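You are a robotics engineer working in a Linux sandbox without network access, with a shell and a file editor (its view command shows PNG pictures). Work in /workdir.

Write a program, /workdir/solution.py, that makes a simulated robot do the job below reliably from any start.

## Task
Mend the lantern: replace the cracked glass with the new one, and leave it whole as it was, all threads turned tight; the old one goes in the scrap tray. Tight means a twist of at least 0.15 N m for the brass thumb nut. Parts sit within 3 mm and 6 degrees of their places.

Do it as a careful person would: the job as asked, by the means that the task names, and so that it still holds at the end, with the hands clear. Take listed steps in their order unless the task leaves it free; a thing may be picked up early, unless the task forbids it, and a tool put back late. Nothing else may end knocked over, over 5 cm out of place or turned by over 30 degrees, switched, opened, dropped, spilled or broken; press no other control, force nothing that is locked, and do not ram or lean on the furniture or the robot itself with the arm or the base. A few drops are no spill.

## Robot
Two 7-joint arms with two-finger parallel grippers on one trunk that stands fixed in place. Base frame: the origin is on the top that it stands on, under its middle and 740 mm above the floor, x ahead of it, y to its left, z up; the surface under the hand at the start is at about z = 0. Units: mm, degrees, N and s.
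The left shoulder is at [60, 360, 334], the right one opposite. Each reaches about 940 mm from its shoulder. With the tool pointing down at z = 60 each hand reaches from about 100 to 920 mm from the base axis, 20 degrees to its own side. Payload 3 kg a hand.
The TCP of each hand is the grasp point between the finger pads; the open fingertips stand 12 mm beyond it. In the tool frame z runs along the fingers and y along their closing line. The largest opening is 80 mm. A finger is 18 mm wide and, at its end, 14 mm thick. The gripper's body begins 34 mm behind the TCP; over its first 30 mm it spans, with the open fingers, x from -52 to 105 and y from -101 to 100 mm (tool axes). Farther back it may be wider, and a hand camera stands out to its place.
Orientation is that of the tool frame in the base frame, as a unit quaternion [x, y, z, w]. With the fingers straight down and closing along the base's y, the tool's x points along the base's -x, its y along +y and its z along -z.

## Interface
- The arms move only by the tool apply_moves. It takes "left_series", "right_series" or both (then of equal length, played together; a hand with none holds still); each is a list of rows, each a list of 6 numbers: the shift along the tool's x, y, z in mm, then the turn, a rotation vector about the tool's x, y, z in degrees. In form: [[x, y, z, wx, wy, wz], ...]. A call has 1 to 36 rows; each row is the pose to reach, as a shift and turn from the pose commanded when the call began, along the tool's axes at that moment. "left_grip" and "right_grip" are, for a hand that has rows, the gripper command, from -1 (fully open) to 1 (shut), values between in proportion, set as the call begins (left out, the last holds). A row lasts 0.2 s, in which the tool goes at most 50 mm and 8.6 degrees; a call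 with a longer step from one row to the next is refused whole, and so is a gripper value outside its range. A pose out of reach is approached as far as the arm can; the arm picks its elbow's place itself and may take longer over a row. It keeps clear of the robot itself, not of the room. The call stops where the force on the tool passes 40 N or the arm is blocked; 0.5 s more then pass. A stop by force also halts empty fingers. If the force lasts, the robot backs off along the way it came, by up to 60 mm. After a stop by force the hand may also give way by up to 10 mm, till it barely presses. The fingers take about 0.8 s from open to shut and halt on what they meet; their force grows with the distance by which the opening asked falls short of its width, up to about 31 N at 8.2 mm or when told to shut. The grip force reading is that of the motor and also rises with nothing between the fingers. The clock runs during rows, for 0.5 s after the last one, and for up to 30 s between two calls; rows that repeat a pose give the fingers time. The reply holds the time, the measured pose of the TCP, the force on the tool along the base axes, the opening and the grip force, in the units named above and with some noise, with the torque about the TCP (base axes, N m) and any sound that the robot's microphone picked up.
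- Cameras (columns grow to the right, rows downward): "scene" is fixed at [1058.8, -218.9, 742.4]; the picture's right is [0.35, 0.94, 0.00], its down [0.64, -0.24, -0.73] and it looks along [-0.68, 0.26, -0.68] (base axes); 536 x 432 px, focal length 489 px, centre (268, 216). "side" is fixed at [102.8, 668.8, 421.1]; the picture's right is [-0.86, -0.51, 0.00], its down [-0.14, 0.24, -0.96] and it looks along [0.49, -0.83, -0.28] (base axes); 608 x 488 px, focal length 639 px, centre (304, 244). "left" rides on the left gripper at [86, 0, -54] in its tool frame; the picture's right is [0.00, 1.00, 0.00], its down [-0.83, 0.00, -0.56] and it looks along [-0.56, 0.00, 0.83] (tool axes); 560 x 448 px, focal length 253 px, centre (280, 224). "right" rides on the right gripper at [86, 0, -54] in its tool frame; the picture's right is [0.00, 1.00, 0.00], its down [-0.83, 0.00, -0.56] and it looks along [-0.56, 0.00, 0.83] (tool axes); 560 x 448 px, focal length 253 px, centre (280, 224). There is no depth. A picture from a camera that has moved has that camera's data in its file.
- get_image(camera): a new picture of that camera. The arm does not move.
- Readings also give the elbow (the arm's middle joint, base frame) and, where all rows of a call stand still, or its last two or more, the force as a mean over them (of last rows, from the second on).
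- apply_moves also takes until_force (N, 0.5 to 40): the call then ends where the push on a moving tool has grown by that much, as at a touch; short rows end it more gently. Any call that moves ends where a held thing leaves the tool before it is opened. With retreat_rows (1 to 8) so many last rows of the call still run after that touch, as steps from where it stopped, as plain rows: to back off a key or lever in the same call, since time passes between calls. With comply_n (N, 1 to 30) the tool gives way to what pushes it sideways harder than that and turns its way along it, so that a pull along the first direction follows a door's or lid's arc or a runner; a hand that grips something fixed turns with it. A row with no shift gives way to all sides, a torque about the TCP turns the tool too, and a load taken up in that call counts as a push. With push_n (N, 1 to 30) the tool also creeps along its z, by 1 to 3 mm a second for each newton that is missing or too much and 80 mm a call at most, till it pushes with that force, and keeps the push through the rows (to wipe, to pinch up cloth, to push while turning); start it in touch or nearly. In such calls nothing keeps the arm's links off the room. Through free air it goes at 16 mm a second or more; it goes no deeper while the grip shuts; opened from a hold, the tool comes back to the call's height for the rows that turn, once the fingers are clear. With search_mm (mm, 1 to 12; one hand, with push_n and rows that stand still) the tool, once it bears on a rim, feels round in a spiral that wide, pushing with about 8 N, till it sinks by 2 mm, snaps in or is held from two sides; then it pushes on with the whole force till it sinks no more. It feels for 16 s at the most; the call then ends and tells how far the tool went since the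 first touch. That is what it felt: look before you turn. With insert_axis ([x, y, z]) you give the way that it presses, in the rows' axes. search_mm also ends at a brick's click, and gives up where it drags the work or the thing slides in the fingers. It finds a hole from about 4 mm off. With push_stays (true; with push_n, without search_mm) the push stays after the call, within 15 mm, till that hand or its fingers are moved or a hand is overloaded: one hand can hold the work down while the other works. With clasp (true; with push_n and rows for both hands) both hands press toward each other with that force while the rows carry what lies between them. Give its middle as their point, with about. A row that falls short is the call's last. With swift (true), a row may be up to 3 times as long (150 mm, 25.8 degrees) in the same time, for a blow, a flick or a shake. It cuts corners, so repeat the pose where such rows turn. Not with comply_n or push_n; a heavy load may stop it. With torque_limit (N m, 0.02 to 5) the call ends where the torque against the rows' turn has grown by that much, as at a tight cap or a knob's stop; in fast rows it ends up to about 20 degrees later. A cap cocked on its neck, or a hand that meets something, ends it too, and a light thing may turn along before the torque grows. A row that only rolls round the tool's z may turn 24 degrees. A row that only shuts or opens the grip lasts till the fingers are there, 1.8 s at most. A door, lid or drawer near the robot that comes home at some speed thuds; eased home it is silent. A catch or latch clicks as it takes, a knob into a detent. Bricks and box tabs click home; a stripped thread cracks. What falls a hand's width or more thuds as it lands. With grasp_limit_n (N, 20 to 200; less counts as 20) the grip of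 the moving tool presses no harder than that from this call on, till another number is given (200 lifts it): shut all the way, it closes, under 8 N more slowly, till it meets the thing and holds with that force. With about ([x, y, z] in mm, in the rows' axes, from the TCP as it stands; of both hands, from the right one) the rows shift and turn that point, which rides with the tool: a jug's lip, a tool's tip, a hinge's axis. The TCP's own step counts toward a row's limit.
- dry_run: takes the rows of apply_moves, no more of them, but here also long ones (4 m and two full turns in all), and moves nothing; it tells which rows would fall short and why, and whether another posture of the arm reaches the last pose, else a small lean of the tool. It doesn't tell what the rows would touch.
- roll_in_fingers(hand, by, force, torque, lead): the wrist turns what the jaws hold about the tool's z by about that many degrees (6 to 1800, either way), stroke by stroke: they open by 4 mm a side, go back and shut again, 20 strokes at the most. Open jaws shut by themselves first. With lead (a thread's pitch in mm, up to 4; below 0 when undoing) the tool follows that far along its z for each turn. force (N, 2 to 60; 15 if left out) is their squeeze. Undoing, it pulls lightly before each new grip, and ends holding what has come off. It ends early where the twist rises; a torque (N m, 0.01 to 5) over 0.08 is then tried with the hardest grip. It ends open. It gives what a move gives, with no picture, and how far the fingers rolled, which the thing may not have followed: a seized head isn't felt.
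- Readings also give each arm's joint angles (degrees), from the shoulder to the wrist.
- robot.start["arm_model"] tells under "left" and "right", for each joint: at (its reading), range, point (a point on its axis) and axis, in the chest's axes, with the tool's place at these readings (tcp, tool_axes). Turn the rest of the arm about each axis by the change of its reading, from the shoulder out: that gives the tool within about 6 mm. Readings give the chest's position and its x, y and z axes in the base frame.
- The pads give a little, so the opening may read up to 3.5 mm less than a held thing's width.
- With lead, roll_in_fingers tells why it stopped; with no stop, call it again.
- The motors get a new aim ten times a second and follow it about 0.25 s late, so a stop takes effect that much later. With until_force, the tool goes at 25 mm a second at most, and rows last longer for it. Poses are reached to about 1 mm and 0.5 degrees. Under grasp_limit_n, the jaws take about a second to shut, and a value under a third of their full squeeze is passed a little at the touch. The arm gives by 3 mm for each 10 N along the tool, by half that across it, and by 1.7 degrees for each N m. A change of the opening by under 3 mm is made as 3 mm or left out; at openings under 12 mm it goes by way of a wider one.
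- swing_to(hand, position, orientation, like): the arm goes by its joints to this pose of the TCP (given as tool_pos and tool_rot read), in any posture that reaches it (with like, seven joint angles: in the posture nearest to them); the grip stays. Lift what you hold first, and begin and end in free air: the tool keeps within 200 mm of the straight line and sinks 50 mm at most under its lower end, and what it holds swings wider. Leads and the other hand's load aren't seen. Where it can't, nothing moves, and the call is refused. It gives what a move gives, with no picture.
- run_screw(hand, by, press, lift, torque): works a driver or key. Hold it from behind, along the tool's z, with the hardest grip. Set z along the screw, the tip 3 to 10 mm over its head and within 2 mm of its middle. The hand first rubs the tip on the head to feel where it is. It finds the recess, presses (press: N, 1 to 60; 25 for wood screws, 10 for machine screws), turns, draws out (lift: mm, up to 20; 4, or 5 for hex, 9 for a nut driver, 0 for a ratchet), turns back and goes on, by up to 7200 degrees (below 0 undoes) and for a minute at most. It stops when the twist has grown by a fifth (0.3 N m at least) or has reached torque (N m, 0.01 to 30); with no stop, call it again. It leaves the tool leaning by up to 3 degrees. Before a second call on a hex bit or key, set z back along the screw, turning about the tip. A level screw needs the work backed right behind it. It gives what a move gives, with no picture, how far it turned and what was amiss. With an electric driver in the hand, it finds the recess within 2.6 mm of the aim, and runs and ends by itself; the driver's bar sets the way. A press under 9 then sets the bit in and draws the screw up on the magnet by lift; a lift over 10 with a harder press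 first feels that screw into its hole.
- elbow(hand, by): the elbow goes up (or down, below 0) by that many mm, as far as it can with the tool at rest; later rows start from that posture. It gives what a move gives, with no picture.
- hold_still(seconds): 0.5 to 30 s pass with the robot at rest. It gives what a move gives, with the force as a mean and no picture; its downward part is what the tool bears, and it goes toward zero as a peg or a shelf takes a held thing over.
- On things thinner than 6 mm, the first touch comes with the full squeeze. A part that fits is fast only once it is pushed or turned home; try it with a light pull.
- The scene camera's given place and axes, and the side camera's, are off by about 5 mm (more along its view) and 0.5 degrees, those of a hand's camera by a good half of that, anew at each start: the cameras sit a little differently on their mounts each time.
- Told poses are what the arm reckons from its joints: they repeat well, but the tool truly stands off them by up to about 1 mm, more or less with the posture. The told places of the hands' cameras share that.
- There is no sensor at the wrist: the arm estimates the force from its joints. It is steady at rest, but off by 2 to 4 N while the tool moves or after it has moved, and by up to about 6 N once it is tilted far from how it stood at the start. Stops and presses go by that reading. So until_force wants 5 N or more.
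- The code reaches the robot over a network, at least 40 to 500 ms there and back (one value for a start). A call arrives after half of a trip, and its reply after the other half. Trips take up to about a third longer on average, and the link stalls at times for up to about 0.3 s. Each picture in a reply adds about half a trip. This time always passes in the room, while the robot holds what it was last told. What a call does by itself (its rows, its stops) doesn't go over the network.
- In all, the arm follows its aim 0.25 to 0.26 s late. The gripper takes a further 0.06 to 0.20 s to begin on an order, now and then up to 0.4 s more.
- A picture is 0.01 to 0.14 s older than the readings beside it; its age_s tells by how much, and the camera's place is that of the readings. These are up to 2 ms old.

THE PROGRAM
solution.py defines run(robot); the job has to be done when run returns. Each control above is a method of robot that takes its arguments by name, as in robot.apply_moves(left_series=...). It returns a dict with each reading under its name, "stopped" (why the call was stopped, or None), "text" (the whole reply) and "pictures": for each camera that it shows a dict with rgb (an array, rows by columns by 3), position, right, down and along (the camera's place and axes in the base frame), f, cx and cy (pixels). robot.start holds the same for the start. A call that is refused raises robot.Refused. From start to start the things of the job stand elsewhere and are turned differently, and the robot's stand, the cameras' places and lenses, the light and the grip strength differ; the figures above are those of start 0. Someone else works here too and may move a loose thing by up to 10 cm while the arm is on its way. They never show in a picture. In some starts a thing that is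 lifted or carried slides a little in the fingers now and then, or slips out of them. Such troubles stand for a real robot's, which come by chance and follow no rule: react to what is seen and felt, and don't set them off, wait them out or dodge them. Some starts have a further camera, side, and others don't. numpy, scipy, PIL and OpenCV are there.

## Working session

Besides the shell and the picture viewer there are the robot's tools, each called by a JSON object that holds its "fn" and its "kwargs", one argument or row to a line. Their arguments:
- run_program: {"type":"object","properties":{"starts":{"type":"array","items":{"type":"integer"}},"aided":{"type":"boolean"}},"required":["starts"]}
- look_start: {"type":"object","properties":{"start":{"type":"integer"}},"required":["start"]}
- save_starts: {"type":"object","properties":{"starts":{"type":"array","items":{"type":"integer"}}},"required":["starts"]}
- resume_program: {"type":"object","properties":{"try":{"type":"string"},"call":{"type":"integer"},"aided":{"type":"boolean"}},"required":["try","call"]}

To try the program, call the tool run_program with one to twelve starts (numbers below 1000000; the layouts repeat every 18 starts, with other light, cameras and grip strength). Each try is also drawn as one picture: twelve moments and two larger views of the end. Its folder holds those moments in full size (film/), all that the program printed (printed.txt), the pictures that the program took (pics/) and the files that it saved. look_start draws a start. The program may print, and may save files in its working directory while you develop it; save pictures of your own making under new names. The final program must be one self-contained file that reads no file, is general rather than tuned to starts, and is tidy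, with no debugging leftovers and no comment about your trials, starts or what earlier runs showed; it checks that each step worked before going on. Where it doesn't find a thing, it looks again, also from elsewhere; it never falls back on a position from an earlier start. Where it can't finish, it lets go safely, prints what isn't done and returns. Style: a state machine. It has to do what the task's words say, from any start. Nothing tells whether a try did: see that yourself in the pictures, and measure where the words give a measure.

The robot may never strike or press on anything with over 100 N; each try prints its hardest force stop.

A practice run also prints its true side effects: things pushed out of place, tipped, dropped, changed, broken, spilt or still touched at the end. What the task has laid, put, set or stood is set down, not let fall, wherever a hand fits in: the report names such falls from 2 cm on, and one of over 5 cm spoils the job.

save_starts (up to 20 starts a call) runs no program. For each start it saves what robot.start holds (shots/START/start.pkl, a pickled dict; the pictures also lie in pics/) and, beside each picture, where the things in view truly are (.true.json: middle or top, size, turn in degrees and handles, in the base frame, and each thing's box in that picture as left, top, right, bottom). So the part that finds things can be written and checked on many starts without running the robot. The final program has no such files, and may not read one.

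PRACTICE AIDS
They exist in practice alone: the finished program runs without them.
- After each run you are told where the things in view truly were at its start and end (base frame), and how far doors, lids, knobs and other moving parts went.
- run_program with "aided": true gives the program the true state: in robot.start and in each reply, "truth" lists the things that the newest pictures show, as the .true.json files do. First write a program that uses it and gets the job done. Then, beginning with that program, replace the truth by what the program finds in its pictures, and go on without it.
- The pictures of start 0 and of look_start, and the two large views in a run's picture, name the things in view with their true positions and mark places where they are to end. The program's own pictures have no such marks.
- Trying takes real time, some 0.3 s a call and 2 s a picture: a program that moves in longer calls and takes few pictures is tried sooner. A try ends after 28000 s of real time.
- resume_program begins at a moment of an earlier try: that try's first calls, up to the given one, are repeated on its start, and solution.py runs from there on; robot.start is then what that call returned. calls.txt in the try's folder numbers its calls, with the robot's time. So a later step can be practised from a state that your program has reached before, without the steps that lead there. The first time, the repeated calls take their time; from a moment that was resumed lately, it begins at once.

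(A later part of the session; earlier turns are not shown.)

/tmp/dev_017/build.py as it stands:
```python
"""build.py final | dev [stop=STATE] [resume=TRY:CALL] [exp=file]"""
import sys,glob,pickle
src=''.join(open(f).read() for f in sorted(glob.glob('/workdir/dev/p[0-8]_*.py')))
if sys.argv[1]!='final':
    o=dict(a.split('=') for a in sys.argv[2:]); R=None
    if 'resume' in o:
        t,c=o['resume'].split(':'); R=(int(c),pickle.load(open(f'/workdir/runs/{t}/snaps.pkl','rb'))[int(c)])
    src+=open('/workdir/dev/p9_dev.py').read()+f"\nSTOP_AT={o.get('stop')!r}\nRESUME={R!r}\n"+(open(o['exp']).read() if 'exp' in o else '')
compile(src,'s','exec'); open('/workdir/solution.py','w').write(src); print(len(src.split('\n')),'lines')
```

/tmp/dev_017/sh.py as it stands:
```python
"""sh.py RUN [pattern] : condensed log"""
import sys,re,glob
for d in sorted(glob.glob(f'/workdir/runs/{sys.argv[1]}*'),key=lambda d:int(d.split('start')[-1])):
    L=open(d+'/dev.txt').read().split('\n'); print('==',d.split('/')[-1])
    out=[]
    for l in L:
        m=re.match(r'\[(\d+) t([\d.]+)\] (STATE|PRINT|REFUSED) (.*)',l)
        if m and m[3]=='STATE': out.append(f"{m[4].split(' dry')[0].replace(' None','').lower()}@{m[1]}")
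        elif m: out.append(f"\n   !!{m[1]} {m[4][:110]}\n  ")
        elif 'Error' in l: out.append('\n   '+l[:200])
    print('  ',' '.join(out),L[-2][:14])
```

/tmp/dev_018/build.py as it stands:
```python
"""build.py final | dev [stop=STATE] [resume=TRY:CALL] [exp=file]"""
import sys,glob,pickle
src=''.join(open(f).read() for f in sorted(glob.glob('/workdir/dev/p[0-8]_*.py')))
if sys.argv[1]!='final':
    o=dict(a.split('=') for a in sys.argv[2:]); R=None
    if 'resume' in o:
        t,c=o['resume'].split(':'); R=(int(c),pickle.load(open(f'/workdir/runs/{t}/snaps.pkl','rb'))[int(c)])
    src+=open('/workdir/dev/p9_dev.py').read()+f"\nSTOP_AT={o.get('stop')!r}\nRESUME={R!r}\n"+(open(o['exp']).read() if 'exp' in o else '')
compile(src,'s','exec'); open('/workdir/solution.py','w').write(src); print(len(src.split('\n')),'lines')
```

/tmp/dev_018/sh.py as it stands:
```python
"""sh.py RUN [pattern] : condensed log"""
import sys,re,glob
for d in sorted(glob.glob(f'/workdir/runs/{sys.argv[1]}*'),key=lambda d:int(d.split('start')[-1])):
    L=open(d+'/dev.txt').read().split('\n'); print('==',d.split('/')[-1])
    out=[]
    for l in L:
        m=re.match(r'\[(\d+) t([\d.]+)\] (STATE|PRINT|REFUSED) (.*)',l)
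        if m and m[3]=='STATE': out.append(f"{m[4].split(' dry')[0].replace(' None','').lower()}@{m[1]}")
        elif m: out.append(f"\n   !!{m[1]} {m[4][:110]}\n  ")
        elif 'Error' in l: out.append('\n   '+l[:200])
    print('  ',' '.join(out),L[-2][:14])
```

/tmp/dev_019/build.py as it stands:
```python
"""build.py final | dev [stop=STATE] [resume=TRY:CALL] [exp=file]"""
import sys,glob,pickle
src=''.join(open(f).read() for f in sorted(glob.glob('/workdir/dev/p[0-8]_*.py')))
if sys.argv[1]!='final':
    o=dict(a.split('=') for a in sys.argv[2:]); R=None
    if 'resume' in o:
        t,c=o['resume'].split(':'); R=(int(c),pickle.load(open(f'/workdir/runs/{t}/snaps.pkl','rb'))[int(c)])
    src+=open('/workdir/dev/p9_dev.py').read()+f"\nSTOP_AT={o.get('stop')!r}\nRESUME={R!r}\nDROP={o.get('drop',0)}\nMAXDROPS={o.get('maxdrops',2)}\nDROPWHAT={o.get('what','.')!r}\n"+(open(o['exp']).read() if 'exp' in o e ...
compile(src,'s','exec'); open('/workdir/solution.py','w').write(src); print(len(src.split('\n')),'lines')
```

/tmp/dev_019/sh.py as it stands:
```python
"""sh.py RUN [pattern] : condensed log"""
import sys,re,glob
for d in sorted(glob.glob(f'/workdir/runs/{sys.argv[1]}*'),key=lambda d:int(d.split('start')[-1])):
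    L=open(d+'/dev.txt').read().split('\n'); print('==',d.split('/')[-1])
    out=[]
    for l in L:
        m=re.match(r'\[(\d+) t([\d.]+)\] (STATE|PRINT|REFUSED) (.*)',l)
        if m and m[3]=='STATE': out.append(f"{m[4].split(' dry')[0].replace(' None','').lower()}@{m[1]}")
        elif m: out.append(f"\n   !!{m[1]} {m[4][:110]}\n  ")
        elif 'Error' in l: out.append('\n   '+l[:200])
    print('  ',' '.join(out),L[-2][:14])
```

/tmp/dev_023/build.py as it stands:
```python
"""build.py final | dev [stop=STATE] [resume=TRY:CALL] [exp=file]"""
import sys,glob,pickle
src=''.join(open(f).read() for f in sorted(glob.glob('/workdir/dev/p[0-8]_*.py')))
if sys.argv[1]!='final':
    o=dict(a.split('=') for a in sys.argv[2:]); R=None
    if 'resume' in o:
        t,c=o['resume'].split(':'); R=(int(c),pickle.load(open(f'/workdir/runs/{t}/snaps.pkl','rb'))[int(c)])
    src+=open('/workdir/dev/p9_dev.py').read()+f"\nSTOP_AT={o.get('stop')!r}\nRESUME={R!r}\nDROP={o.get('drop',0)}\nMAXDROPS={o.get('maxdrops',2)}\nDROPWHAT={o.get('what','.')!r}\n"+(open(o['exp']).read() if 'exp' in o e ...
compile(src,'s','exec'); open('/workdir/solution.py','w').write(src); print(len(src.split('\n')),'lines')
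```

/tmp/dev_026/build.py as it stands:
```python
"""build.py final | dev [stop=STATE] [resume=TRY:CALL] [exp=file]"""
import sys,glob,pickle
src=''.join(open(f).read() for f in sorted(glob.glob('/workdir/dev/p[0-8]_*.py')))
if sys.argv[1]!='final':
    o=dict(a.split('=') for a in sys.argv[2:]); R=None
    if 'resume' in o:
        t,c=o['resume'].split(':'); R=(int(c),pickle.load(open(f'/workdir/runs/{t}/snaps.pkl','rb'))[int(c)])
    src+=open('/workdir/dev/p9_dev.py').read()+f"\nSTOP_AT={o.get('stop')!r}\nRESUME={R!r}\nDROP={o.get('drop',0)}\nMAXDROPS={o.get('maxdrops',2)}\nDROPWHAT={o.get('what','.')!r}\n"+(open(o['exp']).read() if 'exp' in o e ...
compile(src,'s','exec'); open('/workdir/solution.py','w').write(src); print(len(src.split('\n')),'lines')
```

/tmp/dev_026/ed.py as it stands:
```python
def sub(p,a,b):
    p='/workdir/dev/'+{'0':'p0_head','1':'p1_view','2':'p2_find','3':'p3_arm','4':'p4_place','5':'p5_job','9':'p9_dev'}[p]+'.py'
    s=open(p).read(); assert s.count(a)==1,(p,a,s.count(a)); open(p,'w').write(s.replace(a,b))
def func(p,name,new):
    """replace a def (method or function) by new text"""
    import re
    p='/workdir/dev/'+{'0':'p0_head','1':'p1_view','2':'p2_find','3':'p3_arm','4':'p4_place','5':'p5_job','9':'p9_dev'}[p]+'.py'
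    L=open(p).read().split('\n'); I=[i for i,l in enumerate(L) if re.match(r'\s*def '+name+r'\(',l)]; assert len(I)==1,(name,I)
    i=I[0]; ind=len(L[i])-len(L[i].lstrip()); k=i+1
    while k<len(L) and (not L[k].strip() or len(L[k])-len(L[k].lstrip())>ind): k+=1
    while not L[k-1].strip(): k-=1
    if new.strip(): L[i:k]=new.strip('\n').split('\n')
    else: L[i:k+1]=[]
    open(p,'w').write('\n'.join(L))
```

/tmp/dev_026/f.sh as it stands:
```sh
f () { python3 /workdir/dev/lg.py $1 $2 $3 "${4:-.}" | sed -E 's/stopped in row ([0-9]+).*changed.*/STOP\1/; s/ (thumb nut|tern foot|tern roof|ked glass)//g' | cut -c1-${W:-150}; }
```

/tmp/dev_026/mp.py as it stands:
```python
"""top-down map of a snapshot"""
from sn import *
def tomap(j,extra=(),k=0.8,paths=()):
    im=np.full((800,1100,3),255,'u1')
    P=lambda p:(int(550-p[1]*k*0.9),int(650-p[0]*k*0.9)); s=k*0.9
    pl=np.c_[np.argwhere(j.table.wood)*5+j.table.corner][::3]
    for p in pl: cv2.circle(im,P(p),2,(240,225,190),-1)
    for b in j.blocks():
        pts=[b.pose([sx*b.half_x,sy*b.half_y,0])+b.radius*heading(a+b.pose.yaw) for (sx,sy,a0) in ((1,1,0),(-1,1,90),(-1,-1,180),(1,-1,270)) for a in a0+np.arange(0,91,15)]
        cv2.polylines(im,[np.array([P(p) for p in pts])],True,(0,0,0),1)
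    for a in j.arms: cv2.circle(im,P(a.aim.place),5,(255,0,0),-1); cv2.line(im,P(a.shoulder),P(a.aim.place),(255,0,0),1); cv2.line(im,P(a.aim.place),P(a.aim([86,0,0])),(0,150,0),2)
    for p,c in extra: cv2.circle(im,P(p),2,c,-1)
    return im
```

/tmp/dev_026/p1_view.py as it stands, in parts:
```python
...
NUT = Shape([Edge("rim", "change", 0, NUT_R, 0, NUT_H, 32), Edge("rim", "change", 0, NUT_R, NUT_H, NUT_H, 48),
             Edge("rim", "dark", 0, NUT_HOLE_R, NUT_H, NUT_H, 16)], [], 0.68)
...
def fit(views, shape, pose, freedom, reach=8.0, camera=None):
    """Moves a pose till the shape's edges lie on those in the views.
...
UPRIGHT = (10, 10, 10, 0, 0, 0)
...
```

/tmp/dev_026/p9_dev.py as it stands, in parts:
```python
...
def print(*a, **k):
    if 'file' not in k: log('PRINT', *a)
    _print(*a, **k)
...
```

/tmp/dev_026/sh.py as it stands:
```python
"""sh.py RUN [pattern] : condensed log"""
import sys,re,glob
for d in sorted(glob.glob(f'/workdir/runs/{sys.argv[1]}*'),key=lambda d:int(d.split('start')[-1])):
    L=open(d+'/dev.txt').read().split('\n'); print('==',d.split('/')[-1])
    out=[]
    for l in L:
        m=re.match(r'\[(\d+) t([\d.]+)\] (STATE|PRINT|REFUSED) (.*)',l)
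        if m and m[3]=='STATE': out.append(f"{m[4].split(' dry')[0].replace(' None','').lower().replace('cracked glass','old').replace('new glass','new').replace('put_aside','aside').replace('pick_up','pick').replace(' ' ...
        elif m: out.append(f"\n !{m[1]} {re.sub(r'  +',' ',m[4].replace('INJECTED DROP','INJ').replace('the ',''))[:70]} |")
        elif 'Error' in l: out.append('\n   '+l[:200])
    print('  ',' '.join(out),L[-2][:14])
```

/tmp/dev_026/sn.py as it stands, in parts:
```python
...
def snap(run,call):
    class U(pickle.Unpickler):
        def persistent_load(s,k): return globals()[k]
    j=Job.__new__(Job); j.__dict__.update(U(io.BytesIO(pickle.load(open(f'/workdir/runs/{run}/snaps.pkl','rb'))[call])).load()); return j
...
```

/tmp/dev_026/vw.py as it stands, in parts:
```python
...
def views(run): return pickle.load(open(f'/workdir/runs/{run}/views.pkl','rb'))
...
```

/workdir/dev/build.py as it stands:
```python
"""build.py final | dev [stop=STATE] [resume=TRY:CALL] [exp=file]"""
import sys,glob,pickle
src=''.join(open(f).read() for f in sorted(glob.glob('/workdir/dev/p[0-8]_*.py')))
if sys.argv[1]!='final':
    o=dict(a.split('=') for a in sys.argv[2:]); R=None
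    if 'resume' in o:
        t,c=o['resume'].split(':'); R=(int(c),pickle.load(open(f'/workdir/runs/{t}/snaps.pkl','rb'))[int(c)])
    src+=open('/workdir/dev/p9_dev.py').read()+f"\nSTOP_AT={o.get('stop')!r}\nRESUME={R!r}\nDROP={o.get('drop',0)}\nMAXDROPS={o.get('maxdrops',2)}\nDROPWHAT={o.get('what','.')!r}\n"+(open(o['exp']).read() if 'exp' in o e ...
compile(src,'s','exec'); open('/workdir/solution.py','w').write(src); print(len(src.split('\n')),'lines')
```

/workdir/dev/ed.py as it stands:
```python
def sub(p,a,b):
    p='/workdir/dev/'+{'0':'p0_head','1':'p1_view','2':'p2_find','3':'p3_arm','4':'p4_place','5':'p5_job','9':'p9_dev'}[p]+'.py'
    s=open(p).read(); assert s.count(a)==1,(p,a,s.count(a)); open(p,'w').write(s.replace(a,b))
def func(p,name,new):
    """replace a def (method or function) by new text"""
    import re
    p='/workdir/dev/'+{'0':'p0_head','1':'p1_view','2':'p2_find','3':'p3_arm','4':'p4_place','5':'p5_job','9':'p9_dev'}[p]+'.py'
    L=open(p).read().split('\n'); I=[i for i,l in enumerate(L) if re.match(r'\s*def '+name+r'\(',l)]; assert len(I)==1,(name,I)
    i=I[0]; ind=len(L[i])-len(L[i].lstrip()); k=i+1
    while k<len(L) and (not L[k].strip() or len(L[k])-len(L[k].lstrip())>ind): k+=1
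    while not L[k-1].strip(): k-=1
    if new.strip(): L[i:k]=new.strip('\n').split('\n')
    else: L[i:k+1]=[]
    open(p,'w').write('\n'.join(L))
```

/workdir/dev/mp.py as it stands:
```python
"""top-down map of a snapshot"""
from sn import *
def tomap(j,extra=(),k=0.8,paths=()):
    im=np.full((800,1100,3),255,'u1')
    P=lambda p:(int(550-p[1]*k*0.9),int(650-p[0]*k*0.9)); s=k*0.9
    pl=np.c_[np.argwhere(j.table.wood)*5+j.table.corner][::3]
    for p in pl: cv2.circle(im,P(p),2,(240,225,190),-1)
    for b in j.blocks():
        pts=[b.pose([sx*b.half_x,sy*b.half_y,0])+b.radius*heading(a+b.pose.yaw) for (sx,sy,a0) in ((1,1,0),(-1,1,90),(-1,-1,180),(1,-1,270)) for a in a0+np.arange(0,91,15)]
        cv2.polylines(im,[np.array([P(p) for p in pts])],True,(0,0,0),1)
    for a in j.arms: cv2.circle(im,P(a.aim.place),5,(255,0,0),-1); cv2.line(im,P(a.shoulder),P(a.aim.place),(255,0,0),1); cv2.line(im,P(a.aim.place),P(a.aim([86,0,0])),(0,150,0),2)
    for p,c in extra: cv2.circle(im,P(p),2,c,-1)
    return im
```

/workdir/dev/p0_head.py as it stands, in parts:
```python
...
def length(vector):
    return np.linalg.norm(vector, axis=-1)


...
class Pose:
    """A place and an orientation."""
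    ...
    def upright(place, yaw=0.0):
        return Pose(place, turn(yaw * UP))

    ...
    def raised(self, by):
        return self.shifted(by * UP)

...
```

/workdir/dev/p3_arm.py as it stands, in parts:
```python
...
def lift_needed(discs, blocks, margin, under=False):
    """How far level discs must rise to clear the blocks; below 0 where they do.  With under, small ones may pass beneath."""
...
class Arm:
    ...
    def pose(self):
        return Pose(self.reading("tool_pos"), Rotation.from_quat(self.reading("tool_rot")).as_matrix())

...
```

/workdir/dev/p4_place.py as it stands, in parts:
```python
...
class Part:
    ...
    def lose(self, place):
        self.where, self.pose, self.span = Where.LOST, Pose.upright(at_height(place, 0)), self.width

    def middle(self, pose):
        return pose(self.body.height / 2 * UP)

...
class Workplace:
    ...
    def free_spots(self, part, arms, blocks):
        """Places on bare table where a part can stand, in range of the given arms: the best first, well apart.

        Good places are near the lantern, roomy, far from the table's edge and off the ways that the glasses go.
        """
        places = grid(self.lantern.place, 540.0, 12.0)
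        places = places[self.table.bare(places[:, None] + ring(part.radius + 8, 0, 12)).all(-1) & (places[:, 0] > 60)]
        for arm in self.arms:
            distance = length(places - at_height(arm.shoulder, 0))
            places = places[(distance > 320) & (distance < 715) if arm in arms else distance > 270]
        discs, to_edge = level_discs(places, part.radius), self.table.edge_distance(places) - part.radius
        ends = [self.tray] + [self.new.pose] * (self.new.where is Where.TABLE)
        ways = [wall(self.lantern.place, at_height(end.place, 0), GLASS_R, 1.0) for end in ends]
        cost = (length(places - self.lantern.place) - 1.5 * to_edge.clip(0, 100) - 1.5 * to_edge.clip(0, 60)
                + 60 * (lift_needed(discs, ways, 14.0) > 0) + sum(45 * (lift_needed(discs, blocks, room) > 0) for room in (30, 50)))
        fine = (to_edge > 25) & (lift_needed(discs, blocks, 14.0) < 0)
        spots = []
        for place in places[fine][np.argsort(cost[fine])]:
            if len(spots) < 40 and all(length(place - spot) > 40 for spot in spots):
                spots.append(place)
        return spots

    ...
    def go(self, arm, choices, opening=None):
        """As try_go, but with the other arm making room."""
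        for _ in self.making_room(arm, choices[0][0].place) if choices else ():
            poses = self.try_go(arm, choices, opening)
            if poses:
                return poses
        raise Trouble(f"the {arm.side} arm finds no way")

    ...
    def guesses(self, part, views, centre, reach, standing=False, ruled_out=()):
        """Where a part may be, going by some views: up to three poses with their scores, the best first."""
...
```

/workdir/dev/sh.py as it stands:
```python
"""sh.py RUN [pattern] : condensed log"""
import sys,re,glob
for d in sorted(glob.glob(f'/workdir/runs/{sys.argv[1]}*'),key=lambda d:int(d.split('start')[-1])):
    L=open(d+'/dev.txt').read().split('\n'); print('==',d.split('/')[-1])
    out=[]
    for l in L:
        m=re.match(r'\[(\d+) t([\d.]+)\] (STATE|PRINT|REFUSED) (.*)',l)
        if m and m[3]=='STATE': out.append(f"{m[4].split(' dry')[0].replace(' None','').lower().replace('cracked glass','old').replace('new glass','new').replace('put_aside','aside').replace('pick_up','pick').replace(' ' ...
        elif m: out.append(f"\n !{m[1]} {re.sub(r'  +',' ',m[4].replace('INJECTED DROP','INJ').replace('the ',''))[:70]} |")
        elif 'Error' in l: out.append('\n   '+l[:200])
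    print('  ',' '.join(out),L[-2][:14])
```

View /workdir/v/m.png

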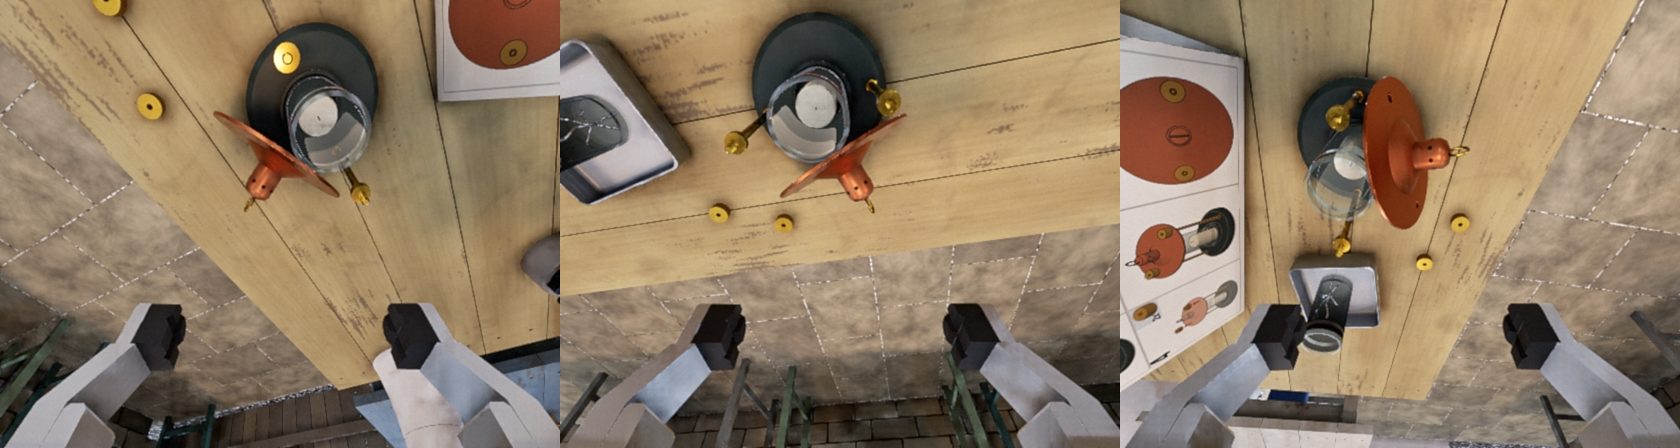

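```bash
cd /workdir; sed -n 111,215p dev/p2_find.py; cat > /tmp/a.py <<'E'
import sys,os; sys.path.insert(0,'/workdir/dev')
from mp import *
j=snap('026_start69',438); V=views('026_start69'); nut=j.nuts[0]; nut.lose(j.lantern.place)
for ns in ((78,79,80),(81,82,83)):
    vs=[mkv(V[n]) for n in ns]
    G=j.guesses(nut,vs,j.lantern.place,80.0)
    print([(nut.middle(p).round(),round(p.tilt),round(s,2)) for p,s in G])
    for p,s in G:
        r=fit(vs,NUT,Pose.upright(nut.middle(p)).raised(-6),UPRIGHT); print('  ',r.pose.place,r.support,r.good)
E
python3 /tmp/a.py
```

```text
# A loose part is found by a cylinder, its body.  score(view, middles, axes) tells how well guesses at the
# body's middle and axis fit a view, and how much of each is in sight.  tilts are those to try, 0 first.
Body = namedtuple("Body", "radius height score tilts step")


def silhouette(view, middles, axes, radius, height):
    """Points inside the outlines of cylinders, and points close round them."""
    angles, gap = np.radians(np.arange(15.0, 360.0, 30.0))[:, None], 3.0 + radius / 8
    rays = unit(middles - view.eye().place)
    across = unit(np.cross(rays, axes))
    outward = across * np.cos(angles) + np.cross(rays, across) * np.sin(angles)
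    along = dot(outward, axes)
    rim = height / 2 * (3 * along).clip(-1, 1) * axes + radius * unit(outward - along * axes)
    return (middles + np.concatenate([0.45 * rim, 0.85 * rim], 1),
            middles + np.concatenate([rim + gap / 2 * outward, rim + 2 * gap * outward], 1))


def metal_body(name, radius, height, tilts, step):
    """A body of one metal.  Paper round it speaks for a mere picture of it on the leaflet."""
    def score(view, middles, axes):
        inside, outside = silhouette(view, middles, axes, radius, height)
        value, seen = share([view], name, inside)
        return value - share([view], name, outside)[0] - 0.6 * share([view], "is paper", outside)[0], seen
    return Body(radius, height, score, tilts, step)


def pale_rings(view, middles, axes, rings):
    """A score for a glass by thin pale rings: each by its distance from the middle toward the eye, and its arc."""
    rays = unit(middles - view.eye().place)
    axes = -axes * np.sign(dot(rays, axes))
    near = -unit(rays - dot(rays, axes) * axes)
    on, beside = [], []
    for offset, radius, arc in rings:
        angles = np.radians(np.linspace(-arc, arc, 10))[:, None]
        radial = near * np.cos(angles) + np.cross(axes, near) * np.sin(angles)
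        on.append(middles + offset * axes + radius * radial)
        beside.append(middles + (offset - 9) * axes + (radius + 8) * radial)
    streak, seen = share([view], "streak", np.concatenate(on, 1))
    return streak - share([view], "streak", np.concatenate(beside, 1))[0], seen


def clear_glass(view, middles, axes):
    band = np.mean(GLASS_BANDS[1]) - GLASS_H / 2
    value, seen = pale_rings(view, middles, axes, ((-band, GLASS_R, 80), (band, GLASS_R, 80), (GLASS_H / 2, GLASS_R - 2, 160)))
    paper = share([view], "is paper", silhouette(view, middles, axes, GLASS_R, GLASS_H)[1][:, 12:])[0]
    return 1.8 * value * (1 - 0.8 * paper), seen


def smoky_glass(view, middles, axes):
    inside, outside = silhouette(view, middles, axes, GLASS_R, GLASS_H)
    value, seen = share([view], "is smoky", inside)
    lip = pale_rings(view, middles, axes, ((GLASS_H / 2, GLASS_R - 2, 160),))[0]
    return 0.8 * (value - share([view], "is smoky", outside)[0]) + 0.6 * lip, seen


NUT_BODY = metal_body("is brass", NUT_R, NUT_H, (0, 90), 6.0)
ROOF_BODY = metal_body("is copper", ROOF_R, ROOF_T, (0, 15, 42, 42, 42, 70), 12.0)
NEW_BODY = Body(GLASS_R, GLASS_H, clear_glass, (0, 30, 65, 90, 90, 90, 90), 5.0)
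OLD_BODY = Body(GLASS_R, GLASS_H, smoky_glass, (0, 30, 65, 90, 90, 90, 90), 9.0)


def find_body(views, body, places, supports, allowed, standing):
    """Likely poses of a body with their scores, the best first: guessed at the places, then improved step by step.

    supports are the heights of what it may lie on at each place; standing keeps it upright on the table.
    """
    def resting(axes):
        return body.radius * length(axes[..., :2]) + body.height / 2 * abs(axes[..., 2])

    def rate(middles, axes):
        sights = np.array([body.score(view, middles[:, None], axes[:, None]) for view in views])
        return (sights[:, 0] * sights[:, 1]).sum(0) / np.maximum(sights[:, 1].sum(0), 0.6 * len(views)) * allowed(middles)

    chance, guesses = np.random.default_rng(0), []
    for tilt in np.radians(body.tilts[:1] if standing else body.tilts):
        axes = np.sin(tilt) * heading(chance.uniform(0, 360, len(places))) + np.cos(tilt) * UP
        heights = resting(axes) + (not standing) * supports * chance.uniform(-1, 2, len(places)).clip(0, 1)
        middles = places + heights[:, None] * UP
        values = rate(middles, axes)
        guesses += [(middles[i], axes[i]) for i in np.argsort(-values)[:40 if standing else 14]]
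    middles, axes = np.swapaxes(guesses, 0, 1)
    for spread in (1.0, 0.7, 0.5, 0.35, 0.25, 0.15, 0.1):
        steps = chance.normal(0, spread, (2, len(middles), 24, 3)) * (np.arange(24) > 0)[:, None]
        axes = unit(axes[:, None] + (not standing) * 0.2 * steps[0])
        middles = middles[:, None] + body.step * steps[1] * (1, 1, not standing)
        middles[..., 2] = np.maximum(middles[..., 2], resting(axes))
        values = rate(middles.reshape(-1, 3), axes.reshape(-1, 3)).reshape(-1, 24)
        best = np.arange(len(values)), values.argmax(-1)
        middles, axes, values = middles[best], axes[best], values[best]
    found = []
    for i in np.argsort(-values):
        if all(length(middles[i] - pose(body.height / 2 * UP)) > body.radius for pose, _ in found):
            found.append((Pose.tipped(middles[i], axes[i] * np.sign(axes[i, 2])).backed(body.height / 2), float(values[i])))
    return found


class TableMap:
    """Where two views or more show bare table, and how far places are from its edge.  The robot's feet stand on it too."""
    REACH, STEP = 650.0, 5.0

    def __init__(self, views, centre, feet):
        self.centre, self.corner, self.feet, self.votes = centre, centre[:2] - self.REACH, feet, 0
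        self.wood = self.to_edge = None
        self.add(views)

[(array([ 495., -138.,  127.]), 86, 0.45), (array([408., -71., 132.]), 85, 0.44), (array([ 503., -148.,  121.]), 82, 0.43)]
   [ 497.4 -136.2  111.2] 0.2916666666666667 False
   [419.  -71.6 106.4] 0.2708333333333333 False
   [ 502.4 -144.8  100.7] 0.22083333333333333 False
[(array([ 493., -143.,  127.]), 87, 0.55), (array([415., -78., 130.]), 84, 0.53), (array([408., -64., 105.]), 9, 0.4)]
   [ 492.5 -146.5  117.1] 0.16666666666666666 False
   [415.3 -78.1 122.8] 0.25 False
   [409.6 -61.8  96.1] 0.29583333333333334 False
```

```bash
cd /workdir; cat > /tmp/e.py <<'E'
import sys; sys.path.insert(0,'/workdir/dev')
from ed import *
sub('4','''        Good places are near the lantern, roomy, far from the table's edge and off the ways that the glasses go.
''','''        Good places are near the lantern, roomy, far from the table's edge, off the ways that the glasses go,
        and not beyond the tray.
''')
sub('4','''        cost = (length(places - self.lantern.place) - 1.5 * to_edge.clip(0, 100) - 1.5 * to_edge.clip(0, 60)
                + 60 * (lift_needed(discs, ways, 14.0) > 0) + sum(45 * (lift_needed(discs, blocks, room) > 0) for room in (30, 50)))
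''','''        to_tray = length(np.linspace(self.lantern.place, places, 20) - self.tray.place).min(0)
        cost = (length(places - self.lantern.place) - 1.5 * to_edge.clip(0, 100) - 1.5 * to_edge.clip(0, 60)
                + 60 * (lift_needed(discs, ways, 14.0) > 0) + 150 * (to_tray < 110)
                + sum(45 * (lift_needed(discs, blocks, room) > 0) for room in (30, 50)))
''')
E
python3 /tmp/e.py
python3 dev/build.py dev resume=026_start69:420 stop=SET_NUT
```

```text
2119 lines
```

{"fn": "resume_program", "kwargs": {
  "try": "026_start69",
  "call": 420,
  "aided": true
}}

```text
start 69: the program ran to its end; ended at 800 s after 78 calls; force stops 0; side effects: lantern nut2 is still touched; picture: runs/027_start69/film.png
truly, at the start (base frame, mm): glass middle [445.0, 69.0, 55.0], turned -163.0 degrees; lantern roof middle [460.0, -106.0, 161.0], turned 135.0 degrees; brass thumb nut middle [498.0, -145.0, 137.0], turned 135.0 degrees; brass thumb nut middle [421.0, -67.0, 137.0], turned 135.0 degrees; cracked glass middle [460.0, -106.0, 73.0], turned 135.0 degrees; lantern scrap top [628.0, -291.0, 4.0], turned 147.0 degrees; leaflet middle [369.0, -372.0, 133.0], turned 126.0 degrees; lantern foot middle [460.0, -106.0, 71.0], turned 135.0 degrees; scrap tray middle [628.0, -291.0, 18.0], turned 147.0 degrees
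truly, at the end (base frame, mm): glass middle [455.0, -107.0, 73.0], turned 83.0 degrees; lantern roof middle [455.0, -106.0, 161.0], turned -41.0 degrees; brass thumb nut middle [623.0, -59.0, 6.0], turned -178.0 degrees; brass thumb nut middle [660.0, -142.0, 22.0], turned -22.0 degrees; cracked glass middle [618.0, -293.0, 59.0], turned 8.0 degrees; lantern scrap top [628.0, -291.0, 4.0], turned 147.0 degrees; scrap tray middle [628.0, -291.0, 18.0], turned 147.0 degrees; lantern foot middle [455.0, -106.0, 71.0], turned 139.0 degrees; leaflet middle [369.0, -372.0, 133.0], turned 126.0 degrees
The lantern is mended, and the cracked glass is in the tray.
```

```bash
cd /workdir; python3 dev/sh.py 027 | cut -c1-260; . dev/f.sh; W=150 f 027_start69 438 462 | grep -v "dry r" | tail -32
```

```text
== 027_start69
   search:roof@420 
 !438 noted roof ASTRAY [479.8 -60.8 64.5] tilt 69 axis 70 tern roof [490.0, | pick:roof@438 aside:roof@448 pick:roof@458 seat_roof:roof@470 pick:nut@484 set_nut:nut@498 
 !498 The lantern is mended, and cracked glass is in tray. | [498 t799.6] P
[438] STATE PICK_UP roof dry 6 real 21 cpu 2 
[440] r 25 G-0.5 [510.6 22.1 155.4] y69.2 tilt34.7 F[1.2, 1.5, 0.8] Tz0.0 w60.0 g0.0 
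[441] r 2 [510.6 22.1 155.6] y69.8 tilt34.7 F[1.3, 1.6, 1.3] Tz0.04 w60.0 g0.1 
[442] r 20 {'until_force': 7.0} [492.6 -29.7 77.9] y69.7 tilt34.8 F[0.9, 2.0, 0.5] Tz0.05 w60.0 g0.0 
[443] r 2 [491.4 -28.1 77.4] y69.8 tilt34.7 F[1.2, 1.1, 0.9] Tz0.02 w60.0 g0.1 
[444] r 2 [491.7 -29. 77. ] y69.4 tilt34.3 F[0.5, 1.3, 0.8] Tz-0.02 w60.0 g0.1 
[445] r 2 [491.8 -29.1 77. ] y69.5 tilt34.9 F[0.4, 1.6, 1.1] Tz-0.05 w60.0 g0.0 
[446] r 1 G1.0 [491.8 -29.1 77.1] y69.3 tilt34.9 F[0.7, 1.3, 0.4] Tz-0.06 w27.6 g34.5 
[447] r 32 {'until_force': 12.0} [491.5 -28.8 232.6] y69.4 tilt34.8 F[1.0, 1.2, -4.2] Tz0.03 w27.6 g35.0 
[448] fit ROOF [6] [479.9 -61.9 220.3] y26.2 t69.3 d[ 0.8 -0.1 0.9] s0.00 BAD [490.0, -33.0, 233.0] y160.0 t69 
[448] best_fit 6 of 33 
[448] fit ROOF [6] [479.9 -61.9 220.3] y6.4 t69.4 d[ 1.2 1. -2.8] s0.12 BAD [490.0, -33.0, 233.0] y160.0 t69 
[448] STATE PUT_ASIDE roof dry 7 real 42 cpu 3 
[450] r 36 [287.6 -10.3 64.4] y-38.8 tilt33.6 F[2.7, -0.6, 1.6] Tz-0.11 w27.6 g34.8 
[451] r 2 [287.7 -10.6 64.3] y-38.6 tilt33.5 F[2.8, -0.7, 1.6] Tz-0.11 w27.6 g34.2 
[452] fit ROOF [7] [286. -10.5 27.6] y-107.7 t0.7 d[-1.1 -0.4 1. ] s0.00 BAD [287.0, -10.0, 60.0] y51.0 t1 
[452] best_fit 11 of 33 
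[452] fit ROOF [7] [301.8 -22.2 29.8] y-102.9 t28.1 d[-1.3 0.6 0.8] s0.15 BAD [287.0, -10.0, 60.0] y51.0 t1 
[453] r 2 [287.7 -10.6 65.7] y-38.7 tilt33.5 F[2.3, -0.6, 1.0] Tz-0.04 w27.6 g34.9 
[454] r 7 {'until_force': 7.0} [287.3 -11.3 47.8] y-38.6 tilt33.5 F[0.7, 1.2, 2.6] Tz0.03 w27.6 g35.4 
[455] r 15 {'until_force': 6.0} [287.1 -10.7 36.6] y-38.6 tilt33.5 F[1.5, 0.8, 2.8] Tz0.0 w27.6 g34.9 STOP13
[456] r 1 G-0.1 [287. -10.7 36.6] y-38.6 tilt33.5 F[1.5, 0.6, 3.0] Tz-0.03 w47.6 g0.0 
[457] r 9 [250.4 18.6 109.7] y-39.2 tilt33.4 F[2.6, 0.5, 1.3] Tz-0.14 w47.6 g0.0 
[458] fit ROOF [8] [287.1 -11.2 0. ] y-105.6 t0.0 d[ 0.6 -1. 0. ] s0.00 BAD [286.0, -10.0, 33.0] y51.0 t0 
[458] guesses roof [8] ['[280.3 -2.7 1.5] t0 s1.00'] [286.0, -10.0, 33.0] y51.0 t0 
[458] fit ROOF_RIM [8] [287.2 -11.2 0. ] y0.0 t0.0 d[ 6.9 -8.5 0. ] s0.82 ok [286.0, -10.0, 33.0] y51.0 t0 
[458] best_fit 6 of 24 
[458] fit ROOF [8] [286.7 -11. 0. ] y51.1 t0.0 d[-0.6 0.2 0. ] s0.78 ok [286.0, -10.0, 33.0] y51.0 t0 
[458] STATE PICK_UP roof dry 8 real 72 cpu 4 
[460] r 34 G-0.5 [287.7 -11.4 112.8] y-219.4 tilt0.3 F[-0.6, 0.2, 1.2] Tz0.03 w59.6 g0.0 
[461] fit ROOF [9] [286.4 -10.7 0. ] y-128.7 t0.0 d[-0.2 0.3 0. ] s1.00 ok [286.0, -10.0, 33.0] y51.0 t0 
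[462] r 2 [286.3 -11. 113.2] y-218.4 tilt0.3 F[0.9, 0.2, 0.5] Tz-0.03 w59.6 g0.0 
```

```bash
cd /workdir; rm -rf runs/019_* runs/02[0-2]_*; python3 dev/build.py dev drop=0.35 maxdrops=2 what='roof|nut'; df -h /workdir | tail -1
```

```text
2119 lines
/dev/vda        252G  5.1G   77G   7% /
```

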